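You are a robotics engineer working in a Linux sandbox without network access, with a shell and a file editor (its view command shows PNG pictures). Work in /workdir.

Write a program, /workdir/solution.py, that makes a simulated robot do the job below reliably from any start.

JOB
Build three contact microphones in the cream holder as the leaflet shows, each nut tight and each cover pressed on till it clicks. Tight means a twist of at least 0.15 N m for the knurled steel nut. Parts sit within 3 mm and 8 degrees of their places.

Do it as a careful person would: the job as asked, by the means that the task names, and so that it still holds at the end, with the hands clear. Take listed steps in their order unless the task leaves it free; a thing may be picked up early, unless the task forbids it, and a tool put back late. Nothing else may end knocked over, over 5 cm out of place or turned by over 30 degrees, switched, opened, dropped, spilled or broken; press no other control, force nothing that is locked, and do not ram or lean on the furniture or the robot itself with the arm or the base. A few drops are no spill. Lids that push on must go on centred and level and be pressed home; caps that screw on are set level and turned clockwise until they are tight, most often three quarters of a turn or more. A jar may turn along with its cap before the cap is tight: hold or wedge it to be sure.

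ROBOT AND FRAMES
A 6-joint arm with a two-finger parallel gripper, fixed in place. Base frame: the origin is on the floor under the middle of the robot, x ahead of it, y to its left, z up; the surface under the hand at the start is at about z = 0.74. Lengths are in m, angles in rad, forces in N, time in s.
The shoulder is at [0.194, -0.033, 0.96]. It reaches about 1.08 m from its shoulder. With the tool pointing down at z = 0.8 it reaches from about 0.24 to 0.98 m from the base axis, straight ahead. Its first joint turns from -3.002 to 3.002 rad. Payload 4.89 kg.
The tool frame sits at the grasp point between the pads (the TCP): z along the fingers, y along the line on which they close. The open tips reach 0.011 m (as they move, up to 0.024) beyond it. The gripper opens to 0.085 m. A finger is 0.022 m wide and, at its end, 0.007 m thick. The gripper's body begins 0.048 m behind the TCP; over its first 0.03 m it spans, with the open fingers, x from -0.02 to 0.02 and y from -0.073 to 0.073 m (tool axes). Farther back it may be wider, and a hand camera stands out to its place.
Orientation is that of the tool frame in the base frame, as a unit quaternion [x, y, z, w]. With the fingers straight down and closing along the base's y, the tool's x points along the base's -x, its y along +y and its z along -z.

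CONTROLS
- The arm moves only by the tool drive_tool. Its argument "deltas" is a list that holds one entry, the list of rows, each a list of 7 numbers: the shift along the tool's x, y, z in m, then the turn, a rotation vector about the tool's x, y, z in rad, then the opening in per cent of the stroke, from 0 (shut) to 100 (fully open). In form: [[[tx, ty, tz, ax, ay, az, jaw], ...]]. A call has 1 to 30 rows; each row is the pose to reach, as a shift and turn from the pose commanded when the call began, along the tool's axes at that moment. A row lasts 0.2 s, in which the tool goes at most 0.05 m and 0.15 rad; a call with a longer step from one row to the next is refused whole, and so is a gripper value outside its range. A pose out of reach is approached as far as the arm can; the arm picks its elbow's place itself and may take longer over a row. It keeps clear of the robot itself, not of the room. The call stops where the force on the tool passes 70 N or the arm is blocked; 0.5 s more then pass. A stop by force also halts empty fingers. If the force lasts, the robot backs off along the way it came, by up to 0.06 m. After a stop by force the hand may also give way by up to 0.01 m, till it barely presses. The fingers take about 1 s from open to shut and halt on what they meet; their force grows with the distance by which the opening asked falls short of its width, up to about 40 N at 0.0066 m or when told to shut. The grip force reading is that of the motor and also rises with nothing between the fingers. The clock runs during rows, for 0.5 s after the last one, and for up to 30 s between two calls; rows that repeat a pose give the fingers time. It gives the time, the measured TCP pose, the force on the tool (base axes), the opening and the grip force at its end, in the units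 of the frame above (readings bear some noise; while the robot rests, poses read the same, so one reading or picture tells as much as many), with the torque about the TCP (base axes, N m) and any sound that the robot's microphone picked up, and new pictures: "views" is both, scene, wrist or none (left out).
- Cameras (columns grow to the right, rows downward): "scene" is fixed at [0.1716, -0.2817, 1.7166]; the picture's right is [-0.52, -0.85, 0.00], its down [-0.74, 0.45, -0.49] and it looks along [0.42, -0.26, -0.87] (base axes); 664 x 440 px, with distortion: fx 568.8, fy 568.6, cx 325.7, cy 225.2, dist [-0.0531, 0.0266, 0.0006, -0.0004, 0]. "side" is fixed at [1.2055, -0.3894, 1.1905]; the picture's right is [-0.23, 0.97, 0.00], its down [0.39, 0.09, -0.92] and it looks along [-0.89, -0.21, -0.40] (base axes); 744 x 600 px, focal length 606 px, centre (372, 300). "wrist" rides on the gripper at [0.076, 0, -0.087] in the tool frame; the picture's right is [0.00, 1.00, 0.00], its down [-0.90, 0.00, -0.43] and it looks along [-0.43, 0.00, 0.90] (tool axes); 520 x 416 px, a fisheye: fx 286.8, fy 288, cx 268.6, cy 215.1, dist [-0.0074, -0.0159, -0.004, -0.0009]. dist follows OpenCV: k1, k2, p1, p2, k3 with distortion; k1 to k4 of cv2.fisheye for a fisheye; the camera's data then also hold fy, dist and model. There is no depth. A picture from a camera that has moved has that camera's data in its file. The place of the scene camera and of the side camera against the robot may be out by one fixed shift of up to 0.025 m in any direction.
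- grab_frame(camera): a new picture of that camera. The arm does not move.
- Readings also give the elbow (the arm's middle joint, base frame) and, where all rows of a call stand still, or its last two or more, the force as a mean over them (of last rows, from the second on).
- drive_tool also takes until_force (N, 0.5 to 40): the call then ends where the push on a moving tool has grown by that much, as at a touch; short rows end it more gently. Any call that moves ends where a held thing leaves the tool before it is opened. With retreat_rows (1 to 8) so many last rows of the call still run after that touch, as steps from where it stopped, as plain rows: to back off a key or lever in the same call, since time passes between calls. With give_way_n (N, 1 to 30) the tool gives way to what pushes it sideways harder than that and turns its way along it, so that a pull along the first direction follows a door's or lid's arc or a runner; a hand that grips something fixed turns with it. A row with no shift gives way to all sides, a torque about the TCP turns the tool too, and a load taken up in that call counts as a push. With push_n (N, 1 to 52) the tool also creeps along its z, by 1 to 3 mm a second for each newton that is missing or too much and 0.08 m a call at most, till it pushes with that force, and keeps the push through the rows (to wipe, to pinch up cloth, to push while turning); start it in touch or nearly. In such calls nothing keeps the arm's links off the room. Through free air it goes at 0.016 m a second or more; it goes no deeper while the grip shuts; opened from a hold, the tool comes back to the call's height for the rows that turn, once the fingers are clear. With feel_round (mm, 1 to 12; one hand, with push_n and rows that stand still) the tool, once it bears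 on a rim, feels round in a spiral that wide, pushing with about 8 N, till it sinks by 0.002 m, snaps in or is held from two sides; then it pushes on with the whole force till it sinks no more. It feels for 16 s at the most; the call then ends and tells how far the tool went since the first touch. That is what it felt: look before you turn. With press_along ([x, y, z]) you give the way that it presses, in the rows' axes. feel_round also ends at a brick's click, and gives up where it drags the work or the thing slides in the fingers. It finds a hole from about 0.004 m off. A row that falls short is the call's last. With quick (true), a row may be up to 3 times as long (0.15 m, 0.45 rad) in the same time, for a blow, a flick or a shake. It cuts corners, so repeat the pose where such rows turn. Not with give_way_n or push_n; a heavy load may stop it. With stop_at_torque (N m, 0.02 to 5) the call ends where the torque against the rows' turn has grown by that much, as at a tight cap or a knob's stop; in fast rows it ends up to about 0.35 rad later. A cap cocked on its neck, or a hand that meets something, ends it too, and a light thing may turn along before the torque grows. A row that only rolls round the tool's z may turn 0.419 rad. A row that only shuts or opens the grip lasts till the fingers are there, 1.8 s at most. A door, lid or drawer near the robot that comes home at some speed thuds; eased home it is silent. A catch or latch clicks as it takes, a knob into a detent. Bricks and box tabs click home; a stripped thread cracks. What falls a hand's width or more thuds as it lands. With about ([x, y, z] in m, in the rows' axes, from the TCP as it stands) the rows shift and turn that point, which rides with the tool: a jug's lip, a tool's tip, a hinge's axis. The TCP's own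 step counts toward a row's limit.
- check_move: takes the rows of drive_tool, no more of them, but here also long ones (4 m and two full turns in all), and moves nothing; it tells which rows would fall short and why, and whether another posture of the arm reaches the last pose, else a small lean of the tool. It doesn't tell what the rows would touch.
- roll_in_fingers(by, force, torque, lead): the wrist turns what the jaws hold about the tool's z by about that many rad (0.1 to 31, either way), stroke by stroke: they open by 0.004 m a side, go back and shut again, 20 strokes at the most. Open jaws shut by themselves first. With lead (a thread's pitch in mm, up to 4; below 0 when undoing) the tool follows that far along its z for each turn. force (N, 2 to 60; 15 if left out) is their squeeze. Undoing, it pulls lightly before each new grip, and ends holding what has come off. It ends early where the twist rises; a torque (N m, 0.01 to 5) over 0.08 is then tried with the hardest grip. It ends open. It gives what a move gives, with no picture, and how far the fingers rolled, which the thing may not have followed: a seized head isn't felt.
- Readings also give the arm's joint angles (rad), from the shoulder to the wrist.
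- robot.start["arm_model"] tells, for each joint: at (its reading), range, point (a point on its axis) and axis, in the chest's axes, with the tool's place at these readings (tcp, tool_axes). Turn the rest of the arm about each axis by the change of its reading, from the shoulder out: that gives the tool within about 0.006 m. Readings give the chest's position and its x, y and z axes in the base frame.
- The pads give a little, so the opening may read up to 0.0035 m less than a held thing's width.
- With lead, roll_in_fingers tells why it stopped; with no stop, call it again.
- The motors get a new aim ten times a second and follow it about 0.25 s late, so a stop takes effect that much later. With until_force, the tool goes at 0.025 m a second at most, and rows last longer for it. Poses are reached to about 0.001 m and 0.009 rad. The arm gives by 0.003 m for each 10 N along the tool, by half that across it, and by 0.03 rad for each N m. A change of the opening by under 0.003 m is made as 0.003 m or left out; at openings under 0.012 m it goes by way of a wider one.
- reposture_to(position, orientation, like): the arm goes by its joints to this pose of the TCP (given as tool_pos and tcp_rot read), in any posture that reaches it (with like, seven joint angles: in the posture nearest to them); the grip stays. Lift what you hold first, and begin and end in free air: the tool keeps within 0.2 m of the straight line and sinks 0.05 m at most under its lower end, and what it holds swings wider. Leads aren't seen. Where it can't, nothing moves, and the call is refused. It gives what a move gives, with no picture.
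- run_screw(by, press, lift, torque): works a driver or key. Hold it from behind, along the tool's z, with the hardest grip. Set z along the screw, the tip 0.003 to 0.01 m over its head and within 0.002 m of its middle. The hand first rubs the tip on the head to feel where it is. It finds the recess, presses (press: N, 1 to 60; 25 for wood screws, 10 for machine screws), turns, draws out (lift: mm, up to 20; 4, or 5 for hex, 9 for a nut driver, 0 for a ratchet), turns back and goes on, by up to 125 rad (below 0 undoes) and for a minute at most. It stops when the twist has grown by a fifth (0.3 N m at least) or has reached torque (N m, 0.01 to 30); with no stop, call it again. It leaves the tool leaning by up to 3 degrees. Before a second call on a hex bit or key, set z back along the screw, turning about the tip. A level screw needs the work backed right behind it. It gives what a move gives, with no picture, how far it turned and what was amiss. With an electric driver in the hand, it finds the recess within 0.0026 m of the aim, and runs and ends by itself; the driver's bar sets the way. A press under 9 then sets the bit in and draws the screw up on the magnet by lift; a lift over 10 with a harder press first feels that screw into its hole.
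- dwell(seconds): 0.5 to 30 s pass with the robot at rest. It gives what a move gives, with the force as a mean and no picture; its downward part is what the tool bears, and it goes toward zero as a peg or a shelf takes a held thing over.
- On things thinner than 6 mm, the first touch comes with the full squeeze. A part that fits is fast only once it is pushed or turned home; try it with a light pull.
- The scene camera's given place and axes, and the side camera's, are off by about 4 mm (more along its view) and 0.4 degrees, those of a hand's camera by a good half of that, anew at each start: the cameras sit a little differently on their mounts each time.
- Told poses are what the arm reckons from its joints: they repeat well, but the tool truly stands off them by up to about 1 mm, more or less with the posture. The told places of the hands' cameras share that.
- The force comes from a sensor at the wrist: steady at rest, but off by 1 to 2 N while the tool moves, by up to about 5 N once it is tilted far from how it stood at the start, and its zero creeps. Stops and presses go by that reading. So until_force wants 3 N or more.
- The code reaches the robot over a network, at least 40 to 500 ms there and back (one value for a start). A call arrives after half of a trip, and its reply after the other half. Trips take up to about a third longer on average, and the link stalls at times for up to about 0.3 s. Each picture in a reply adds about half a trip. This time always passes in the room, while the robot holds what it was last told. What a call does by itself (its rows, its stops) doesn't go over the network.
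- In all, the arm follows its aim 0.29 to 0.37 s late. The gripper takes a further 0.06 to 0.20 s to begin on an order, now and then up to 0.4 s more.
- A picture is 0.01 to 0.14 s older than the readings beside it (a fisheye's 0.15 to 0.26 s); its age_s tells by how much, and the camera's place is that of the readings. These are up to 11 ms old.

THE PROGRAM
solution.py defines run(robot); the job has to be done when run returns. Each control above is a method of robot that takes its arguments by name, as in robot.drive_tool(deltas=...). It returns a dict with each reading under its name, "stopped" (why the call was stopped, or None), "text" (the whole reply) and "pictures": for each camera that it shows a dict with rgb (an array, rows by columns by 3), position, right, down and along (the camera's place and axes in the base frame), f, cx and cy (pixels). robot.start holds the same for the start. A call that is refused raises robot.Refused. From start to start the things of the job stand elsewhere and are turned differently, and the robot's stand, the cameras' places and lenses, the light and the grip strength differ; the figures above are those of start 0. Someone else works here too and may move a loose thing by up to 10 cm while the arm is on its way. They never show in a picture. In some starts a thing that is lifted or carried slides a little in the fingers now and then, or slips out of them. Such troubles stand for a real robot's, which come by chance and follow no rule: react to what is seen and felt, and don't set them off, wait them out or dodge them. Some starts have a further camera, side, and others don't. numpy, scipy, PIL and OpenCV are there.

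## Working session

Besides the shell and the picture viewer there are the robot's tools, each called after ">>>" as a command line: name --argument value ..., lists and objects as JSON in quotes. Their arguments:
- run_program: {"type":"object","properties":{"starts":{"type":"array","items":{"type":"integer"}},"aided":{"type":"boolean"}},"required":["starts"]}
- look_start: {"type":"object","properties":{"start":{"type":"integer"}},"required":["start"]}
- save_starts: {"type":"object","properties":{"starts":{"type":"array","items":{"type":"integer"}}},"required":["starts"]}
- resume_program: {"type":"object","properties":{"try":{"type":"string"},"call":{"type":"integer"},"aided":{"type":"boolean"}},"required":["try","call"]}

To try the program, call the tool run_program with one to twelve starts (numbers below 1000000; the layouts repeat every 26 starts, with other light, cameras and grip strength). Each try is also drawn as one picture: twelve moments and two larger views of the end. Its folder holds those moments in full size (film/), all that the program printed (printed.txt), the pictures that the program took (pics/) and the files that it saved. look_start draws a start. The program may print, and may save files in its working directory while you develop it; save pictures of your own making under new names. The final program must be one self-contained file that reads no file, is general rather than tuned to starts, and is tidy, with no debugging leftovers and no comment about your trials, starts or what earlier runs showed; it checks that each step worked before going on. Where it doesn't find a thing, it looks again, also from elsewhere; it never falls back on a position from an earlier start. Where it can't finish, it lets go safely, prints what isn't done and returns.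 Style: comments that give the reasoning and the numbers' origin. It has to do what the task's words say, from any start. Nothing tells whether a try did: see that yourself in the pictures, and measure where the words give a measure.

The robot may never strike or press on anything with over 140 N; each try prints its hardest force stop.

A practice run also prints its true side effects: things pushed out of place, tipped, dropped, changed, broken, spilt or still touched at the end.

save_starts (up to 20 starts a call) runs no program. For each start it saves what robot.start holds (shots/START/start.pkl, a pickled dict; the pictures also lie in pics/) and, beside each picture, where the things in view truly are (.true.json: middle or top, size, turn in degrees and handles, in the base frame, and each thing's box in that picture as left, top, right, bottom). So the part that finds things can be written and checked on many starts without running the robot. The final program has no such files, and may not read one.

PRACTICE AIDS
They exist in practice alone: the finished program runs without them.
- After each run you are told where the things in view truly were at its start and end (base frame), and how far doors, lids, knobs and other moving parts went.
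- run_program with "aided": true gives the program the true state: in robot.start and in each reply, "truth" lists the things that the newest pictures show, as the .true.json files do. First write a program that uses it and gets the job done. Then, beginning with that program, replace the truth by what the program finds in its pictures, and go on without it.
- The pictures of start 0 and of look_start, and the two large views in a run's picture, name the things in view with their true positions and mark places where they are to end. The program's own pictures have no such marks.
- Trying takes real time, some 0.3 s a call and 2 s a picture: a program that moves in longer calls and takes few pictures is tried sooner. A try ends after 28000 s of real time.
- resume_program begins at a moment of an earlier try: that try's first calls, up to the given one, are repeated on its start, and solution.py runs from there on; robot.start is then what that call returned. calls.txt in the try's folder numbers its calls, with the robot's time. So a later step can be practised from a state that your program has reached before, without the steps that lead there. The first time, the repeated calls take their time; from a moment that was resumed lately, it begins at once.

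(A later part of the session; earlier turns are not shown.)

```bash
cd /workdir; cat src/30_picture.py src/40_holder.py src/50_parts.py
```

```text
# ------------------------------------------------------------------------------------ pictures

def shrunk(mask):
    """A mask without the two pixels along its border, which blur mixes with what lies outside."""
    return cv2.erode(np.uint8(mask), np.ones((5, 5), np.uint8), borderValue=0) > 0


class Picture:
    """A picture with its lens, and the camera's place in the base frame.

    mount is the hand camera's error on its mount (shift and rotation vector, in its own axes);
    opening is that of the fingers, which hide a part of the hand camera's view.
    """

    def __init__(self, data, mount=np.zeros(6), opening=None):
        self.lens = data
        self.rgb = np.asarray(data["rgb"], np.float32)
        left, _, right = np.linalg.svd(np.array([data["right"], data["down"], data["along"]]).T)
        self.told_at, self.told_axes = np.array(data["position"], float), left @ right
        self.remount(mount)
        self.clear = np.ones(self.rgb.shape[:2], np.uint8)
        if opening is not None:
            self.mask_hand(opening)
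        self.clear = shrunk(self.clear)
        # Where the picture shows a bare mat, nothing stands in the line of sight. This bench's
        # mat is green; the next one's is blue, and is not told from a blue cover.
        red, green, blue = cv2.split(cv2.blur(log_colour(self.rgb), (3, 3)))
        self.any_mat = shrunk(self.clear & (green - red > 0.2))
        self.own_mat = shrunk(self.clear & (green - red > 0.2) & (green - blue > -0.1))

    def remount(self, mount):
        self.at = self.told_at + self.told_axes @ mount[:3]
        self.axes = self.told_axes @ Rotation.from_rotvec(mount[3:]).as_matrix()

    @property
    def tool(self):
        """The tool's place and axes, from the camera's told ones, which have more digits."""
        axes = self.told_axes @ CAMERA_AXES.T
        return self.told_at - axes @ CAMERA_AT, axes

    def mask_hand(self, opening):
        at, axes = self.tool
        rows, columns = np.indices(self.clear.shape)
        # The image circle ends a little beyond one focal length from the centre.
        self.clear[np.hypot(columns - self.lens["cx"], rows - self.lens["cy"]) > self.lens["f"]] = 0
        boxes = hand_boxes(opening)
        for low, high in np.delete(boxes, (0, 2), axis=0):
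            grid = np.stack(np.meshgrid(*np.linspace(low, high, 4).T), -1).reshape(-1, 3)
            hull = cv2.convexHull(self.project(at + grid @ axes.T).astype(np.int32))
            cv2.fillConvexPoly(self.clear, hull, 0)

    def project(self, points):
        x, y, z = np.moveaxis((points - self.at) @ self.axes, -1, 0)
        lens = self.lens
        if lens.get("model") == "fisheye":
            r = np.maximum(np.hypot(x, y), 1e-9)
            # Far outside the view the lens polynomial folds back, so the angle is capped.
            angle = np.minimum(np.arctan2(r, z), 1.3)
            scale = angle * np.polyval([*lens["dist"][::-1], 1], angle ** 2) / r
            u, v = x * scale, y * scale
        else:
            u, v = x / np.maximum(z, 1e-3), y / np.maximum(z, 1e-3)
            k1, k2, p1, p2, k3 = lens.get("dist", np.zeros(5))
            r2 = np.minimum(u * u + v * v, 1.0)
            scale = np.polyval([k3, k2, k1, 1], r2)
            u, v = (u * scale + 2 * p1 * u * v + p2 * (r2 + 2 * u * u),
                    v * scale + 2 * p2 * u * v + p1 * (r2 + 2 * v * v))
        return np.stack([lens["f"] * u + lens["cx"], lens.get("fy", lens["f"]) * v + lens["cy"]], -1)

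    def colours(self, pixels, image=None):
        """The picture (or an image of its size) at pixels of any shape."""
        image = self.rgb if image is None else image
        flat = np.clip(pixels, -9, 9999).astype(np.float32).reshape(pixels.shape[0], -1, 2)
        found = cv2.remap(image, flat, None, cv2.INTER_LINEAR, borderMode=cv2.BORDER_REPLICATE)
        return found.reshape(pixels.shape[:-1] + image.shape[2:])

    def shows(self, pixels, mask=None):
        """Which pixels lie in the picture and clear of the hand (or in the given mask)."""
        mask = self.clear if mask is None else mask
        column, row = np.moveaxis(np.rint(np.clip(pixels, -9, 9999)).astype(int), -1, 0)
        height, width = mask.shape
        inside = (column >= 0) & (column < width) & (row >= 0) & (row < height)
        return inside & mask[np.clip(row, 0, height - 1), np.clip(column, 0, width - 1)]


def bare(points, pictures, any_mat=False):
    """Which of the points some picture shows the bare mat through: nothing stands there."""
    return np.any([picture.shows(picture.project(points), picture.any_mat if any_mat else picture.own_mat)
                   for picture in pictures], 0)


def level_grid(centre, half_x, half_y, step, yaw=0.0):
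    """Points of a level rectangle round centre, as rows (along y) by columns (along x)."""
    x, y = np.meshgrid(np.arange(-half_x, half_x, step), np.arange(-half_y, half_y, step))
    return centre + np.stack([x, y, np.zeros_like(x)], -1) @ turn(UP, yaw).T


def log_colour(rgb):
    """Logarithms turn light level and colour cast into offsets; the 12 quiets the noise in the dark."""
    return np.log(np.asarray(rgb, np.float32) + 12)


def find_edges(picture, points, tangents, reach):
    """For model edge points, the strongest step in colour within reach pixels across each.

    Returns the pixels of the steps, the unit normals in the picture, and the steps' heights
    (0 where there is no step or the hand hides the point).
    """
    pixels = picture.project(points)
    along = unit(picture.project(points + 0.1 * MM * tangents) - pixels)
    normals = along[:, ::-1] * (1, -1)
    offsets = np.arange(-reach - 1, reach + 1.01, 0.25)
    samples = (pixels[:, None, None] + normals[:, None, None] * offsets[:, None, None]
               + along[:, None, None] * np.array([-1.0, 0.0, 1.0])[:, None])
    profile = picture.colours(samples).mean(2)
    # The difference over 1.5 pixels, about the width of a sharp edge.
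    steps = np.linalg.norm(profile[:, 6:] - profile[:, :-6], axis=2)
    index, best = np.arange(len(points)), steps[:, 1:-1].argmax(1) + 1
    before, peak, after = (steps[index, best + k] for k in (-1, 0, 1))
    offset = offsets[3:-3][best] + 0.125 * (before - after) / np.minimum(before - 2 * peak + after, -1e-3)
    seen = (peak >= before) & (peak >= after) & picture.shows(pixels)
    # Steps count against the local brightness, so that shaded edges weigh like lit ones.
    height = peak / (profile[index, best + 3].mean(1) + 40)
    return pixels + normals * np.clip(offset, -reach, reach)[:, None], normals, height * seen


EDGE = 0.09      # the least relative step that stands out from the cameras' grain


# ------------------------------------------------------------------------------------ the holder

class Holder(namedtuple("Holder", "at yaw")):
    def place(self, local):
        return self.at + np.asarray(local) @ turn(UP, self.yaw).T

    def local(self, points):
        return (points - self.at) @ turn(UP, self.yaw)

    def covers(self, points, beyond=0.0):
        """Which of the points lie over the plate, or so far beyond its ends."""
        x, y, _ = np.moveaxis(self.local(points), -1, 0)
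        return (abs(x) < PLATE[0] + beyond) & (y > PLATE[1]) & (y < PLATE[2])

    def pocket(self, index):
        """The middle of a pocket's floor."""
        return self.place(((index - 1) * PITCH, 0, PLATE_TOP))


HOLDER_SURE = 0.6     # the holder matches its pattern by 0.6 to 0.95, other things by 0.4 at most


def spot_holder(picture, centre, half):
    """Search a square of the table for the holder's pattern, in every turn. Good to a few mm."""
    step = 3 * MM
    x, y, _ = np.moveaxis(level_grid(np.zeros(3), 120 * MM, 57 * MM, step), -1, 0)
    pattern = np.full(x.shape + (3,), (70, 120, 90))                                # the mat
    pattern[(abs(x) < PLATE[0]) & (y > PLATE[1]) & (y < PLATE[2])] = (190, 180, 155)
    for k, colour in enumerate(((45, 90, 200), (230, 190, 30), (205, 45, 45))):
        pattern[(abs(x - (k - 1) * PITCH) < LABEL[0]) & (y > LABEL[1]) & (y < LABEL[2])] = colour

    def features(rgb):
        # Hue counts double: it is the three labels that tell the holder from other pale things.
        log = log_colour(rgb)
        return cv2.GaussianBlur(2 * log - 1.5 * log.mean(2, keepdims=True), (0, 0), 1.0)

    pattern = features(pattern)
    pixels = picture.project(level_grid(centre + LABEL_TOP * UP, half, half, step))
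    table = features(picture.colours(pixels) * picture.shows(pixels)[..., None])
    size, best = table.shape[0], (0.0, None)
    for yaw in np.arange(0, 360, 5):
        spin = cv2.getRotationMatrix2D((size / 2, size / 2), float(yaw), 1)
        match = cv2.matchTemplate(cv2.warpAffine(table, spin, (size, size)), pattern, cv2.TM_CCOEFF_NORMED)
        _, score, _, corner = cv2.minMaxLoc(match)
        if score > best[0]:
            shift = (np.add(corner, np.divide(pattern.shape[1::-1], 2)) - size / 2) * step
            best = score, Holder(centre + turn(UP, yaw * DEG) @ (*shift, 0), wrap(yaw * DEG))
    return best


def holder_edges(holder):
    """Points and tangents on the outlines of the plate's top and of the labels."""
    points, tangents = [], []
    outlines = [(0.0, PLATE, PLATE_TOP, 18)] + [(k * PITCH, LABEL, LABEL_TOP, 6) for k in (-1, 0, 1)]
    for x, (half, back, front), z, count in outlines:
        corners = np.add([(-half, back, 0), (half, back, 0), (half, front, 0), (-half, front, 0)], (x, 0, z))
        for a, b in zip(corners, np.roll(corners, -1, 0)):
            points += [a + (b - a) * s for s in np.linspace(0.12, 0.88, count)]
            tangents += [unit(b - a)] * count
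    return holder.place(points), np.array(tangents) @ turn(UP, holder.yaw).T


def calibrate(pictures, holder, mount, floor=None):
    """Fit the holder's place and the hand camera's mount to pictures from several poses.

    The camera's height on the hand and the table's height look alike in the pictures; floor,
    the pocket's floor as found by touch, parts them. Returns also the share of edges that fit.
    """
    x = np.r_[holder.at, holder.yaw, mount]
    for reach in (5, 3, 2, 1.5):
        for picture in pictures:
            picture.remount(x[4:])
        found = [find_edges(picture, *holder_edges(Holder(x[:3], x[3])), reach) for picture in pictures]

        def misfit(x):
            points, _ = holder_edges(Holder(x[:3], x[3]))
            terms = []
            for picture, (pixels, normals, height) in zip(pictures, found):
                picture.remount(x[4:])
                terms.append(((picture.project(points) - pixels) * normals).sum(1)[height > 2 * EDGE])
            # The job puts the mount's error at some 2.5 mm and 0.25 degrees.
            terms += [0.3 * x[4:7] / (2.5 * MM), 0.3 * x[7:] / (0.25 * DEG)]
            terms.append([0.0 if floor is None else (x[2] + PLATE_TOP - floor) / (0.01 * MM)])
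            return np.concatenate(terms)

        if floor is not None:
            lift = floor - PLATE_TOP - x[2]
            x[2] += lift
            x[4:7] += pictures[0].told_axes.T @ (lift * UP)
        x = least_squares(misfit, x, loss="soft_l1", f_scale=0.3, x_scale=MM).x
    error = abs(misfit(x))
    return Holder(x[:3], x[3]), x[4:], (error < 0.7).sum() / (len(pictures) * len(found[0][0]))


# ------------------------------------------------------------------------------------ the parts

class Part(namedtuple("Part", "name at yaw lying upturned score", defaults=(0.0, False, False, 0.0))):
    """at is the place on which the part stands or lies, straight under its middle. yaw is the
    bearing of a foot's flat or, if the part is lying, of its top end. score is the share of its
    edges that the pictures confirm."""

    @property
    def kind(self):
        return KINDS[self.name]

    @property
    def middle(self):
        return self.at + (self.kind.radius if self.lying else self.kind.middle) * UP


def listed(part, parts):
    """Whether one of the parts stands in this part's place."""
    return any(np.linalg.norm(part.at - other.at) < 8 * MM for other in parts)


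def circle(radius, z, count):
    """Points, tangents and outward normals of a level circle."""
    angle = np.arange(count) * 2 * np.pi / count
    out = np.stack([np.cos(angle), np.sin(angle), 0 * angle], 1)
    return out * radius + z * UP, np.cross(UP, out), out


def hexagon(flat):
    """The same for a hexagon at height 0, without its corners."""
    _, tangents, out = (np.repeat(a, 5, 0) for a in circle(1, 0, 6))
    along = np.tile(np.linspace(-0.4, 0.4, 5), 6)[:, None]
    return (out + tangents * along) * flat, tangents, out


def part_edges(part, picture, seated=False):
    """Points (counted from part.at) and tangents of the edges that the picture can show."""
    kind = part.kind
    axes = turn(UP, part.yaw) @ turn((0, 1, 0), 90 * DEG * part.lying)
    underside = part.middle - kind.middle * axes[:, 2]
    eye = (picture.at - underside) @ axes        # from here on in the part's own frame
    distance = np.linalg.norm(eye)

    def rims(outline, low, high):
        """The edges round the end of a prism that is nearer to the eye, and round the other."""
        points, tangents, out = outline
        near, far = (high, low) if 2 * eye[2] > low + high else (low, high)
        end_seen = abs(eye[2] - (low + high) / 2) > (high - low) / 2 + 0.1 * distance
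        # A side counts where it is seen 4 pixels tall, so that its two edges are told apart.
        side = ((eye - points) * out).sum(1) * (high - low) * picture.lens["f"] / distance ** 2 > 4
        return [(points[seen] + z * UP, tangents[seen]) for z, seen in ((near, side | end_seen), (far, side))]

    def lines(starts, low, high):
        """Edges that run along the part's axis."""
        points = [start + z * UP for start in starts for z in np.linspace(low, high, 6)[1:-1]]
        return [(np.array(points), np.tile(UP, (len(points), 1)))]

    def flanks(radius, low, high):
        """The two outlines of a cylinder, where it is seen from the side."""
        if np.hypot(*eye[:2]) < 2 * radius + 0.2 * abs(eye[2]):
            return []
        side = unit(np.cross(UP, eye)) * radius
        return lines([side, -side], low, high)

    if kind.shape == "foot":
        (points, tangents), bottom = rims(hexagon(HEX_FLAT), 0, HEX_TOP)
        edges = rims(circle(BOSS_RADIUS, 0, 24), HEX_TOP, BOSS_TOP)[:1]
        if part.lying:
            # It lies on a flat, with its x downward. Only its upper half shows, the top flat best.
            edges = [(p[p[:, 0] < 0], t[p[:, 0] < 0]) for p, t in edges + [(points, tangents), bottom]]
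            edges += lines([(-HEX_FLAT, side * HEX_CORNER / 2, 0) for side in (-1, 1)], 0, HEX_TOP)
        else:
            # The boss hides the hexagon's far edges, and a pocket's rim its lower ones.
            behind = points + (eye - points) * (BOSS_TOP - HEX_TOP) / (eye[2] - HEX_TOP)
            seen = np.hypot(*behind.T[:2]) > BOSS_RADIUS + 1.5 * MM
            edges += [(points[seen], tangents[seen])] + ([] if seated else [bottom])
        edges += flanks(STUD_RADIUS, BOSS_TOP, STUD_TOP)
    else:
        edges = rims(circle(kind.radius, 0, 32), 0, kind.height)
        if kind.shape == "ring" and not part.lying:
            edges.append(circle(HOLE_RADIUS, kind.height, 12)[:2])
        else:
            edges += flanks(kind.radius, 0, kind.height)
        if part.upturned:
            # A cover's dark mouth outdoes the edge 2 mm beside it.
            edges[0] = circle(MOUTH_RADIUS, kind.height, 32)[:2]
    points, tangents = (np.concatenate(column) @ axes.T for column in zip(*edges))
    return points + underside - part.at, tangents


def fit_part(part, pictures, seated=False):
    """Shift and turn a part till its edges lie on those in the pictures."""
    turns = part.lying or part.kind.shape == "foot"
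    for reach in (3, 2, 1.5):       # pixels
        rows, errors, shown = [], [], 0
        for picture in pictures:
            points, tangents = part_edges(part, picture, seated)
            pixels, normals, height = find_edges(picture, part.at + points, tangents, reach)
            now = picture.project(part.at + points)
            shown += picture.shows(now).sum()
            # How the edges move in the picture for 1 mm along x, along y, and round the upright.
            spin = np.cross(UP, points) / part.kind.radius * turns
            slopes = [((picture.project(part.at + points + way * MM) - now) * normals).sum(1)
                      for way in (np.eye(3)[0], np.eye(3)[1], spin)]
            rows.append(np.transpose(slopes)[height > EDGE])
            errors.append(((pixels - now) * normals).sum(1)[height > EDGE])
        rows, errors, move = np.concatenate(rows), np.concatenate(errors), np.zeros(3)
        for _ in range(6):      # reweighted, so that shadows and reflections drop out
            weight = 1 / (1 + ((errors - rows @ move) / (0.3 * reach)) ** 2)
            move = np.linalg.solve(rows.T * weight @ rows + 0.05 * np.eye(3), rows.T * weight @ errors)
        part = part._replace(at=part.at + move * (MM, MM, 0), yaw=part.yaw + move[2] * MM / part.kind.radius,
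                             score=(abs(errors - rows @ move) < 0.8).sum() / max(shown, 25))
    return part


def best_fit(guesses, pictures, seated=False):
    return max((fit_part(guess, pictures, seated) for guess in guesses), key=lambda part: part.score)


def clear_views(part, pictures):
    """Those pictures in which nothing hides the part: it fits nearly as well as in the best."""
    scores = [fit_part(part, [picture]).score for picture in pictures]
    return [picture for picture, score in zip(pictures, scores) if score >= 0.6 * max(scores)]


def roundness(pictures, grid, radius):
    """For each point of a level grid, how well a circle round it runs along edges: 1 at best."""
    step = np.linalg.norm(grid[0, 1] - grid[0, 0])
    size = int(radius / step) + 3
    z = np.add.outer(1j * np.arange(-size, size + 1), np.arange(-size, size + 1))
    band = np.exp(-((abs(z) * step - radius) / (0.7 * MM)) ** 2)
    # With doubled angles, a step from dark to light counts like one from light to dark.
    kernel = band / band.sum() * np.exp(2j * np.angle(z))
    total, views = 0.0, 0.0
    for picture in pictures:
        pixels = picture.project(grid)
        shown = picture.shows(pixels).astype(np.float32)
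        flat = cv2.GaussianBlur(log_colour(picture.colours(pixels)), (0, 0), 0.8)
        slope = cv2.Sobel(flat, -1, 1, 0) + 1j * cv2.Sobel(flat, -1, 0, 1)
        field = (slope ** 2).sum(2) / ((abs(slope) ** 2).sum(2) + 0.5) * shown
        total += cv2.filter2D(field.real, -1, kernel.real) + cv2.filter2D(field.imag, -1, kernel.imag)
        views += cv2.filter2D(shown, -1, abs(kernel))
    return total / np.maximum(views, 1.0)


def name_by_colour(part, pictures):
    """The kind of this shape whose colours are nearest to the part's."""
    kind, tops, sides = part.kind, [], []
    face = circle(7 * MM, kind.height, 16)[0]        # between a ring's hole and its rim
    rim, _, out = circle(kind.radius, kind.height / 2, 32)
    for picture in pictures:
        eye = picture.at - part.at
        tops.append(np.median(picture.colours(picture.project(part.at + face)), 0))
        tall = ((eye - rim) * out).sum(1) / (eye @ eye) * kind.height * picture.lens["f"] > 3
        sides += list(picture.colours(picture.project(part.at + rim))[tall])

    def gap(seen, typical):
        step = log_colour(seen) - log_colour(typical)
        return np.sum((step - 0.7 * step.mean()) ** 2)       # the hue says more than the brightness

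    # Tops mirror the lamps and often burn out to white: the darkest view is the truest. Sides
    # never do, so they count threefold.
    top = min(tops, key=np.sum)
    return min((name for name, other in KINDS.items() if other.shape == kind.shape), key=lambda name: (
        gap(top, KINDS[name].top) + (3 * gap(np.median(sides, 0), KINDS[name].side) if sides else 0)))


# The share of its edges that a find has to match. Rings and covers match 0.7 or more, and their
# drawings on the leaflet 0.6 at most. A foot's mirroring flats hide some edges, but nothing is like it.
SURE = {"foot": 0.56, "ring": 0.66, "cover": 0.66}


def find_parts(pictures, centre, half_x, half_y, yaw=0.0):
    """All standing parts on a rectangle of the table, the clearest first."""
    found = []
    # For each shape: the circle by which it is spotted (radius, height), and the models to fit.
    for radius, z, models in (
            (16.8 * MM, HEX_TOP, [Part("foot", centre, angle * DEG) for angle in (0, 15, 30, 45)]),
            (11.5 * MM, 9 * MM, [Part(name, centre) for name in ("piezo washer", "brass weight", "nut")]),
            (16.3 * MM, 38 * MM, [Part("red cover", centre, upturned=way) for way in (False, True)])):
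        grid = level_grid(centre + z * UP, half_x, half_y, 1.2 * MM, yaw)
        score = roundness(pictures, grid, radius)
        for top in grid[(score == cv2.dilate(score, np.ones((13, 13)))) & (score > 0.3)]:
            views = [picture for picture in pictures if picture.shows(picture.project(top))]
            if not views:
                continue
            part = best_fit((model._replace(at=top - z * UP) for model in models), views)
            if part.score > SURE[part.kind.shape] - 0.15:
                views = clear_views(part, views)
                found.append(fit_part(part._replace(name=name_by_colour(part, views)), views))
    found = [part for part in found if part.score > SURE[part.kind.shape]]
    found.sort(key=lambda part: -part.score)
    return [part for k, part in enumerate(found)
            if all(np.linalg.norm(part.at - other.at) > 18 * MM for other in found[:k])]


def find_lying(name, pictures, known, holder):
    """A part of this name that lies on its side; None if there is none."""
    kind, step = KINDS[name], 2 * MM
    # The search stays 40 mm short of the leaflet, so that each find can be looked at from above.
    grid = level_grid(holder.place((0, 0.15, kind.radius)), 0.36, 0.23, step, holder.yaw)
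    # The share of the pictures in which the mat is hidden there: a nut's faces mirror the mat in
    # some. The power puts what hides it from all sides well above what does so from one.
    shown = sum(picture.shows(picture.project(grid)) for picture in pictures)
    covered = (1 - sum(bare(grid, [picture]) for picture in pictures) / np.maximum(shown, 1)) ** 4
    covered[holder.covers(grid, TAB + 3 * MM)] = 0
    for part in known:
        covered[np.linalg.norm((grid - part.at)[..., :2], axis=-1) < part.kind.radius + 4 * MM] = 0
    patch = level_grid(np.zeros(3), 50 * MM, 50 * MM + step, step, holder.yaw)
    headings, scores = np.arange(0, 360, 15) * DEG, []
    for heading in headings:
        # The part's section hides the mat, and a band round it does not. A foot's slanting flats
        # mirror the mat, so it counts as no wider than its boss.
        along, across, _ = np.moveaxis(patch @ turn(UP, heading), -1, 0)
        along = along + kind.middle
        radius = np.where(along > BOSS_TOP, STUD_RADIUS, BOSS_RADIUS) if kind.shape == "foot" else kind.radius
        inside = np.uint8((abs(across) <= radius) & (along >= 0) & (along <= kind.height))
        band = cv2.dilate(inside, np.ones((11, 11))) - cv2.dilate(inside, np.ones((5, 5)))
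        scores.append(cv2.filter2D(np.float32(covered), -1, inside / inside.sum() - band / band.sum()))
    score, heading = cv2.blur(np.max(scores, 0), (3, 3)), headings[np.argmax(scores, 0)]
    peaks = score == cv2.dilate(score, np.ones((11, 11)))
    best, found = np.argsort(-score[peaks])[:20], []
    for middle, bearing in zip(grid[peaks][best], heading[peaks][best]):
        views = [picture for picture in pictures if picture.shows(picture.project(middle))]
        if views:
            guesses = [Part(name, middle - kind.radius * UP + shift, bearing + swing * DEG, lying=True)
                       for shift in circle(2.5 * MM, 0, 4)[0] for swing in range(-24, 25, 12)]
            found.append(best_fit(guesses, views))
    print(" lying", [(p.at.round(3).tolist(), round(p.yaw / DEG), round(float(p.score), 2)) for p in found[:5]]) #dbg
    # Mirroring steel matches only 0.55 to 0.65 of its edges; the holder's pockets match up to 0.43.
    return max((part for part in found if part.score > 0.48), key=lambda part: part.score, default=None)


# Upside down, a ring's hole looks 0.3 to 0.5 mm wider; two looks at one side differ by under 0.1.
WIDER = 0.18 * MM


def hole_radius(part, picture):
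    """The radius at which a ring's top is half way from the dark of its hole to its own colour."""
    radii = np.arange(0, 6.5, 0.1) * MM
    points = part.at + part.kind.height * UP + radii[:, None, None] * circle(1, 0, 48)[2]
    # Blur mixes the light itself, before the camera's gamma; the darkest channel burns out last.
    light = ((picture.colours(picture.project(points)) / 255) ** 2.2).mean(1)
    light = light[:, light[-1].argmin()]
    dark, top = light[:20].min(), light[-10:].mean()
    return radii[15] + 0.1 * MM * np.clip(4.5 - 8 * (light[15:] - dark) / max(top - dark, 1e-4), 0, 1).sum()
```

```bash
cd /workdir; cat src/60_plan.py; sed -n 1,330p src/70_job.py
```

```text
# ------------------------------------------------------------------------------------ planning

PAD = 11 * MM            # half the width of a finger
PLAY = 14 * MM           # the fingers open this much wider than the part
SQUEEZE = 2.5 * MM       # asked to shut this far under the part's width, they press with some 20 N
CARRY = 85 * MM          # over the table; a finished microphone stands 64 mm tall
LEANS = (-50 * DEG, 35 * DEG)     # at these the gripper's body or the camera is 25 mm over the table
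FIT_LEAN = 25 * DEG               # the steepest lean with which a part is fitted


def grasp_pose(part, yaw, lean):
    """The pose in which the pads lie on a part."""
    kind = part.kind
    pose, tip = Pose(part.at, yaw, lean), fingertip(2 * kind.radius)
    if part.lying:
        # The tips reach 3.5 mm past the middle: leaning, they then just clear the table under a ring.
        return pose._replace(at=part.middle - pose.axes @ (0, 0, tip - 3.5 * MM))
    # A leaning pad stands on one corner. That corner is brought so near to the part's axis that
    # the pad's edge has risen by only 2 mm where it meets the part.
    side = -1.0 if lean < 0 else 1.0
    out = min(PAD * np.cos(lean), 2 * MM / max(abs(np.tan(lean)), 1e-6))
    return pose.moved(turn(UP, yaw) @ (side * out, 0, kind.hold) - pose.axes @ (side * PAD, 0, tip))


def view_pose(target, height, yaw, lean, angle=18 * DEG):
    """The pose, with the fingertips at that height over target, in which the camera sees target
    at that angle from the tool's z. Beyond some 28 degrees fingers and held parts would hide it."""
    axes = Pose(target, yaw, lean).axes
    sight = axes @ (-np.sin(angle), 0, np.cos(angle))
    distance = (height + (axes @ (CAMERA_AT - fingertip(0) * UP))[2]) / -sight[2]
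    return Pose(target - distance * sight - axes @ CAMERA_AT, yaw, lean)


@lru_cache
def hand_points(opening):
    """Points all over the hand in the tool frame, 10 mm apart at most."""
    points = []
    for box in hand_boxes(opening):
        lines = [np.linspace(low, high, int((high - low) / (10 * MM)) + 2) for low, high in zip(*box)]
        points.append(np.stack(np.meshgrid(*lines), -1).reshape(-1, 3))
    return np.concatenate(points)


def clearance(points, parts, holder=None):
    """The least distance from the points to the parts and the holder, taken as columns on the
    table. A hand that is clear of them is so on its straight way up as well."""
    columns = []
    for part in parts:
        x, y, z = part.at
        if part.kind.shape == "foot":
            # The stud is taken 7 mm thick, so that it cannot pass between the points.
            columns += [(x, y, HEX_CORNER, z + BOSS_TOP), (x, y, 7 * MM, z + STUD_TOP)]
        else:
            columns.append((x, y, part.kind.radius, z + part.kind.height))
    least = np.inf
    for x, y, radius, top in columns:
        beside = np.hypot(points[:, 0] - x, points[:, 1] - y) - radius
        least = min(least, np.maximum(beside, points[:, 2] - top).min())
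    if holder:
        x, y, z = holder.local(points).T
        outside = np.max([abs(x) - PLATE[0] - TAB, PLATE[1] - y, y - PLATE[2], z - RIM_TOP], 0)
        least = min(least, outside.min())
    return least


# ------------------------------------------------------------------------------------ the job

class Job:
    """What is known of the bench, and the steps that are worked on it."""

    def __init__(self, robot):
        self.robot = robot
        self.arm = Arm(robot)
        self.reach = self.arm.reach
        self.holder = None
        self.mount = np.zeros(6)
        self.overview = None          # the fixed camera's picture
        self.views = []               # the hand camera's pictures of the whole mat
        self.shifts = cycle([(0, 0), (0.03, 0.03), (-0.04, 0.01), (0.04, -0.01), (-0.02, 0.04)])
        self.loose = []               # the parts that lie on the mat
        self.stacks = [[], [], []]    # those that are fitted, for each pocket
        self.failed = []              # the poses in which a grip has failed
        self.held = None              # the part in the hand, as it was before it was taken
        self.grasp = np.zeros(3)      # where its middle is in the tool frame
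        self.widest = np.inf          # a hole wider than this shows that that part is upside down

    # ---- moving and looking

    @property
    def front(self):
        """The bearing of the holder's open side, away from the leaflet."""
        return self.holder.yaw + 90 * DEG

    def move(self, *poses, **options):
        """A move through free air."""
        stopped = self.arm.move(*poses, **options)
        if stopped and "left the tool" in stopped:
            raise Slipped
        if stopped:
            raise Trouble(f"the arm was stopped on its way ({stopped})")
        self.arm.check_aim()

    def raised(self, pose):
        """The pose, lifted if need be till the fingers and what they hold are at carrying height."""
        low = pose.at[2] - fingertip(0) * np.cos(pose.lean) - PAD * abs(np.sin(pose.lean))
        if self.held:
            low = min(low, (pose.at + pose.axes @ self.grasp)[2] - self.held.kind.middle)
        return pose.moved(max(self.holder.at[2] + CARRY - low, 0) * UP)

    def travel(self, *poses, **options):
        """Straight up to carrying height, across, and straight down to the first of the poses."""
        here, there = self.raised(self.arm.pose), self.raised(self.reach.unwound(poses[0]))
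        way = [here, there]
        # Turning or leaning near the end of its reach, the hand passes by a point nearer to the robot.
        if not all(self.reach.allows(pose, Reach.PASSING_BEND) for pose in self.arm.path(way, 20 * MM)):
            middle = Pose(*((a + b) / 2 for a, b in zip(here, there)))
            inward = unit((self.reach.shoulder - middle.at) * (1, 1, 0))
            way.insert(1, self.raised(middle.moved(0.1 * inward)))
        # Standing still for a row at the corners keeps the lagging arm from cutting them.
        self.move(here, *way, there, *poses, **options)

    def rise(self, opening):
        """Up to carrying height, where the fingers can be set without sweeping anything aside."""
        self.move(self.raised(self.arm.pose))
        self.arm.opening = opening

    def picture(self):
        """The hand camera's picture from the last call."""
        picture = Picture(self.arm.reading["pictures"]["wrist"], self.mount, self.arm.width)
        self.arm.agree_with(picture.tool[0])
        return picture

    def picture_from(self, pose):
        # Two rows of rest let the arm come to a stand before the picture is taken.
        self.travel(pose, rest=2, views="wrist")
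        return self.picture()

    def look(self, target, height, yaw, lean=0.0, angle=18 * DEG):
        """A picture of target, with the yaw and lean as near to the given ones as the reach allows."""
        choices = [(yaw + swing, tip) for swing in np.arange(-180, 180, 15) * DEG
                   for tip in np.append(np.arange(-45, 26, 3) * DEG, lean)]
        for swing, tip in sorted(choices, key=lambda c: abs(c[0] - yaw) + abs(c[1] - lean)):
            pose = self.raised(view_pose(target, height, swing, tip, angle))
            if self.reach.allows(pose):
                return self.picture_from(pose)
        raise Trouble("a place on the bench is out of reach")

    # ---- getting to know the bench

    def find_holder(self):
        """Spot the holder with the fixed cameras; if the arm hides it, turn the arm aside."""
        table = self.reach.shoulder * (1, 1, 0) + TABLE_Z * UP
        pictures = dict(self.robot.start["pictures"])
        start = self.arm.pose
        for swing in (0, 35, -35, 70, -70):
            if swing:
                at = self.reach.shoulder + turn(UP, swing * DEG) @ (start.at - self.reach.shoulder)
                self.move(Pose(at, start.yaw + swing * DEG, start.lean), rest=2, views="both")
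                pictures = self.arm.reading["pictures"]
            for name in ("scene", "side", "wrist"):
                if name in pictures:
                    picture = Picture(pictures[name])
                    score, holder = spot_holder(picture, table, 1.15)
                    if score > HOLDER_SURE:
                        self.holder, self.overview = holder, picture
                        return
        raise Trouble("the holder was not found")

    def photograph_mat(self):
        """Six overlapping pictures, from about 0.29 m, of the mat beside and before the holder.
        Each time they are taken from somewhat other places, so that a glare does not repeat."""
        spots = [(-0.17, 0.21), (0, 0.21), (0.17, 0.21), (0.17, 0.04), (0, 0.04), (-0.17, 0.04)]
        self.rise(STROKE)
        self.views = [self.look(self.holder.place((x, y, 0)), 0.175, self.front, angle=10 * DEG)
                      for x, y in np.add(spots, next(self.shifts))]

    @property
    def bench(self):
        """The rectangle in which parts are looked for: middle, half sizes and turn. They are laid
        out within 0.24 m of the holder and may be moved by 0.1 m; beyond that is the next bench."""
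        return self.holder.place((0, 0.11, 0)), 0.36, 0.28, self.holder.yaw

    def list_parts(self):
        self.loose = [part for part in find_parts(self.views, *self.bench) if not self.holder.covers(part.at)]
        print("parts", len(self.loose), [(p.name, p.at[:2].round(3).tolist(), round(float(p.score), 2)) for p in self.loose if p.score < .7]) #dbg

    def survey(self):
        self.photograph_mat()
        self.list_parts()

    def prepare(self):
        """Find the holder, calibrate the hand camera on it, and list the parts."""
        self.find_holder()
        rough = self.holder
        self.photograph_mat()
        score, self.holder = spot_holder(self.views[4], rough.at, 0.2)
        if score < HOLDER_SURE:
            raise Trouble("the hand camera does not see the holder")
        # Views from all round tell the camera's shift on the hand from the holder's place.
        toward = np.arctan2(*(self.reach.shoulder - self.holder.at)[1::-1])
        pictures = self.views[3:]
        for swing in (65, 0, -65, -165):
            pictures.append(self.look(self.holder.pocket(1), CARRY, toward + swing * DEG, angle=10 * DEG))
        self.holder, self.mount, _ = calibrate(pictures, self.holder, self.mount, TABLE_Z + PLATE_TOP)
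        self.holder, self.mount, share = calibrate(pictures, self.holder, self.mount, self.feel_floor())
        print("holder", self.holder, self.mount, share) #dbg
        if share < 0.5:
            raise Trouble("the holder's edges do not fit its model")
        for picture in self.views:
            picture.remount(self.mount)
        self.overview.at = self.overview.at + self.holder.at - rough.at
        self.list_parts()

    def feel_floor(self):
        """The height of the nearest pocket's floor, by a touch with the shut fingers."""
        floors = map(self.holder.pocket, range(3))
        floor = min(floors, key=lambda at: np.linalg.norm(at - self.reach.shoulder))
        pose = Pose(floor + fingertip(0) * UP, self.front, 0.0)
        if not self.reach.allows(self.raised(pose)):
            return floor[2]
        self.arm.opening = 0
        self.travel(pose.moved(12 * MM * UP), rest=1)
        touched = self.arm.move(pose.moved(-10 * MM * UP), step=1.2 * MM, until_force=4)
        height = self.arm.at[2] - fingertip(0)
        self.move(self.raised(self.arm.pose))
        if not touched or abs(height - floor[2]) > 5 * MM:
            raise Trouble("the pocket's floor is not where the pictures show it")
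        return height

    # ---- choosing how to hold

    def cost(self, part, pose, taking):
        """What speaks against taking or leaving a part in this pose, with 1 for as much as 5
        degrees of lean do; inf if the pose is out of reach or the hand would collide."""
        in_pocket = self.holder.covers(part.at)
        needed = [pose, self.raised(pose).moved(part.kind.hold * UP)]
        if in_pocket and not taking:
            needed.append(self.pocket_view(part.at, pose.yaw, pose.lean))
        if not all(map(self.reach.allows, needed)):
            return np.inf
        points = pose.at + hand_points(2 * part.kind.radius + PLAY) @ pose.axes.T
        gap = clearance(points, self.around(part), None if in_pocket else self.holder)
        if gap < 1.5 * MM:
            return np.inf
        # Things that are not modelled can only stand where no picture shows the mat. They are
        # all lower than 0.12 m but for the leaflet, which rises from 0.12 m behind the pockets.
        low = points[points[:, 2] < self.holder.at[2] + 0.12]
        doubt = 1 - bare(low, self.views + [self.overview], any_mat=True).mean()
        behind = -0.12 - self.holder.local(pose.at - self.reach.tool * pose.axes[:, 2])[1]
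        failures = sum(abs(wrap(pose.yaw - other.yaw)) < 50 * DEG
                       for other in self.failed if np.linalg.norm(pose.at - other.at) < 25 * MM)
        return (0.5 * abs(wrap(pose.yaw - self.front)) + 0.4 * max(6 * MM - gap, 0) / MM
                + 8 * np.sqrt(doubt) + 0.2 * max(behind, 0) / MM + 4 * failures)

    def best_pose(self, part, lean, taking, yaws=None):
        """The cost and the pose of the best way to take or to leave a part with this lean."""
        if part.kind.shape == "foot" and not part.lying:
            # A foot is held by two flats. If need be, the closing fingers turn it by 10 degrees.
            choices = [(0.3 * abs(skew), part.yaw + (angle + skew) * DEG, 0.0)
                       for skew in ((0, -10, 10) if taking else (0,)) for angle in range(30, 360, 60)]
        else:
            # Upright pads may stand 4 mm off the middle, to take a part that lies against something.
            shifts = (0, -4, 4) if taking and not lean else (0,)
            choices = [(0.8 * abs(shift), yaw, shift * MM)
                       for shift in shifts for yaw in yaws or self.front + np.arange(0, 360, 15) * DEG]
        best = np.inf, None
        for price, yaw, shift in choices:
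            if price < best[0]:
                pose = grasp_pose(part, yaw, lean).moved(turn(UP, yaw) @ (shift, 0, 0))
                best = min(best, (price + self.cost(part, pose, taking), pose), key=lambda choice: choice[0])
        return best

    def pocket_view(self, at, yaw, lean):
        """The pose that shows a pocket's stack beside what the hand holds."""
        return view_pose(at * (1, 1, 0) + (self.holder.at[2] + PLATE_TOP + BOSS_TOP) * UP, 65 * MM, yaw, lean)

    def around(self, part):
        """The other parts, fitted ones included."""
        parts = sum(self.stacks, self.loose)
        return [other for other in parts if np.hypot(*(other.at - part.at)[:2]) > 10 * MM]

    def plan(self, part, goal=None):
        """Cost, pose to take the part and, if there is a goal, pose to leave it there."""
        best = np.inf, None, None
        yaws = (part.yaw, part.yaw + np.pi) if part.lying else None
        for lean in sorted(np.linspace(*LEANS, 18).round(9), key=abs):
            price = abs(lean) / (5 * DEG)
            if price > best[0] or (goal and abs(lean) > FIT_LEAN + DEG):
                break
            taking, take = self.best_pose(part, lean, True, yaws)
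            leaving, leave = self.best_pose(goal, lean, False) if goal and take else (0, None)
            if price + taking + leaving < best[0]:
                best = price + taking + leaving, take, leave
        return best

    def free_spot(self, name, leans):
        """A place on bare mat, away from the rest, and a yaw that leaves room for all the leans."""
        before_holder = self.holder.place((0, 0.16, 0))
        grid = level_grid(before_holder, 0.19, 0.08, 30 * MM, self.holder.yaw).reshape(-1, 3)
        patch = level_grid(np.zeros(3), 30 * MM, 30 * MM, 10 * MM).reshape(-1, 3)
        others, choices = sum(self.stacks, self.loose), []
        room = [clearance(at[None], others, self.holder) for at in grid]
        for k in np.argsort(room)[::-1]:
            at = grid[k]
            if len(choices) < 100 and room[k] > 25 * MM and bare(at + patch, self.views).mean() > 0.95:
                spot = Part(name, at)
                for yaw in self.front + np.arange(0, 360, 30) * DEG:
                    cost = sum(self.cost(spot, grasp_pose(spot, yaw, lean), False) for lean in leans)
                    choices += [(cost, at, yaw)] * int(cost < np.inf)
        if not choices:
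            raise Trouble(f"there is no room to set the {name} down")
        return min(choices, key=lambda choice: choice[0])[1:]

    # ---- taking a part and laying it down

    def spare(self, name):
        """The loose parts of this name. Of more than are needed, the nearest are this bench's."""
        needed = sum(STEPS, ()).count(name) - [part.name for part in sum(self.stacks, [])].count(name)
        return sorted((part for part in self.loose if part.name == name),
                      key=lambda part: np.linalg.norm(part.at - self.holder.at))[:needed]

    def take(self, goal):
        """Take a part for goal. Returns the pose in which it can be left there, or None if it
        could only be reached with a steep lean and has to be taken afresh."""
        for _ in range(5):
            choices = self.spare(goal.name)
            plans = [(*self.plan(part, goal), part) for part in choices]
            if not any(take for _, take, _, _ in plans):
                plans = [(*self.plan(part), part) for part in choices]
            _, take, leave, part = min(plans, key=lambda plan: plan[0], default=(np.inf, None, None, None))
            print("plan", goal.name, round(_, 1), take and (take.at.round(3), round(take.yaw / DEG), round(take.lean / DEG)), leave and round(leave.yaw / DEG)) #dbg
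            if take and self.pick(part, take):
                return leave
            if choices:
                self.survey()
            else:
                self.widest = np.inf
                self.recover(goal.name)
        raise Trouble(f"no {goal.name} could be found and taken")

    def pick(self, part, plan):
        """Look at the part again and grip it. False if the bench has changed or the grip failed."""
        kind = part.kind
        self.failed.append(plan)        # till the grip has proved good
        self.arm.opening = 2 * kind.radius + PLAY
        picture = self.look(part.at, CARRY, plan.yaw, plan.lean)
        seen = fit_part(part, [picture])
        strangers = [other for other in find_parts([picture], part.at, 0.07, 0.07) if other.score > 0.7
                     and not self.holder.covers(other.at) and not listed(other, self.loose + [part])]
        print(" look", round(seen.score, 2), ((seen.at - part.at) * 1e3).round(1), strangers) #dbg
        if seen.score < (0.35 if part.lying else 0.5):
            return False
        if kind.shape == "ring" and not part.lying:
            self.widest = hole_radius(seen, picture) + WIDER
        spin = seen.yaw - part.yaw
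        pose = Pose(seen.at + turn(UP, spin) @ (plan.at - part.at), plan.yaw + spin, plan.lean)
        # One picture does not tell a newcomer's kind for sure, so it is taken to be the tallest.
        if clearance(pose.at + hand_points(self.arm.opening) @ pose.axes.T,
                     [other._replace(name="foot") for other in strangers]) < 3 * MM:
            return False
        # The last 50 mm are those in which a finger could meet something.
        self.travel(pose.moved(50 * MM * UP))
        if self.arm.move(pose, step=5 * MM, rest=1, until_force=5) and self.arm.at[2] > pose.at[2] + 2 * MM:
            print(" blocked", self.arm.at - pose.at) #dbg
            return False
        self.arm.grip(2 * kind.radius - SQUEEZE, views="wrist")
        print(" grip", self.arm.width, self.arm.reading["grasp_force"], self.arm.reading["force"], round((self.widest - WIDER) * 1e3, 2)) #dbg
        if not self.grips(part):
            self.arm.grip(2 * kind.radius + PLAY)
            return False
        self.failed.pop()
        self.loose = [other for other in self.loose if other is not part]
        # The fingers centre the part between them; the picture tells where it sits across the pads.
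        self.held, self.grasp = seen, self.arm.axes.T @ (seen.middle - self.arm.at) * (1, 0, 1)
        if not part.lying:
            picture = self.picture()
            shift = self.seen_off(picture, [turn(UP, pose.yaw) @ (x * MM, 0, 0) for x in (0, -2, 2)])
            if shift is not None:
                self.grasp = self.grasp + picture.tool[1].T @ shift
        return True

    def grips(self, part):
        """The fingers press, and are as far apart as the part is wide (a lying foot, over its corners)."""
        extra = 2 * (HEX_CORNER - HEX_FLAT) * (part.lying and part.kind.shape == "foot")
        return self.arm.presses and -2 * MM < self.arm.width - 2 * part.kind.radius < 2 * MM + extra

    def seen_off(self, picture, guesses):
        """How far the held part is seen from where grasp puts it; None if it is not seen upright."""
        (at, axes), yaw = picture.tool, self.arm.pose.yaw
        held = self.held._replace(at=at + axes @ self.grasp - self.held.kind.middle * UP, yaw=yaw + 90 * DEG)
        seen = best_fit((held._replace(at=held.at + guess) for guess in guesses), [picture])
        print(" seen", round(seen.score, 2), (turn(UP, -yaw) @ (seen.at - held.at) * 1e3).round(2), round(wrap(seen.yaw - held.yaw, 60 * DEG) / DEG, 1)) #dbg
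        return seen.at - held.at if seen.score > 0.45 else None

    def see_slide(self, picture):
```

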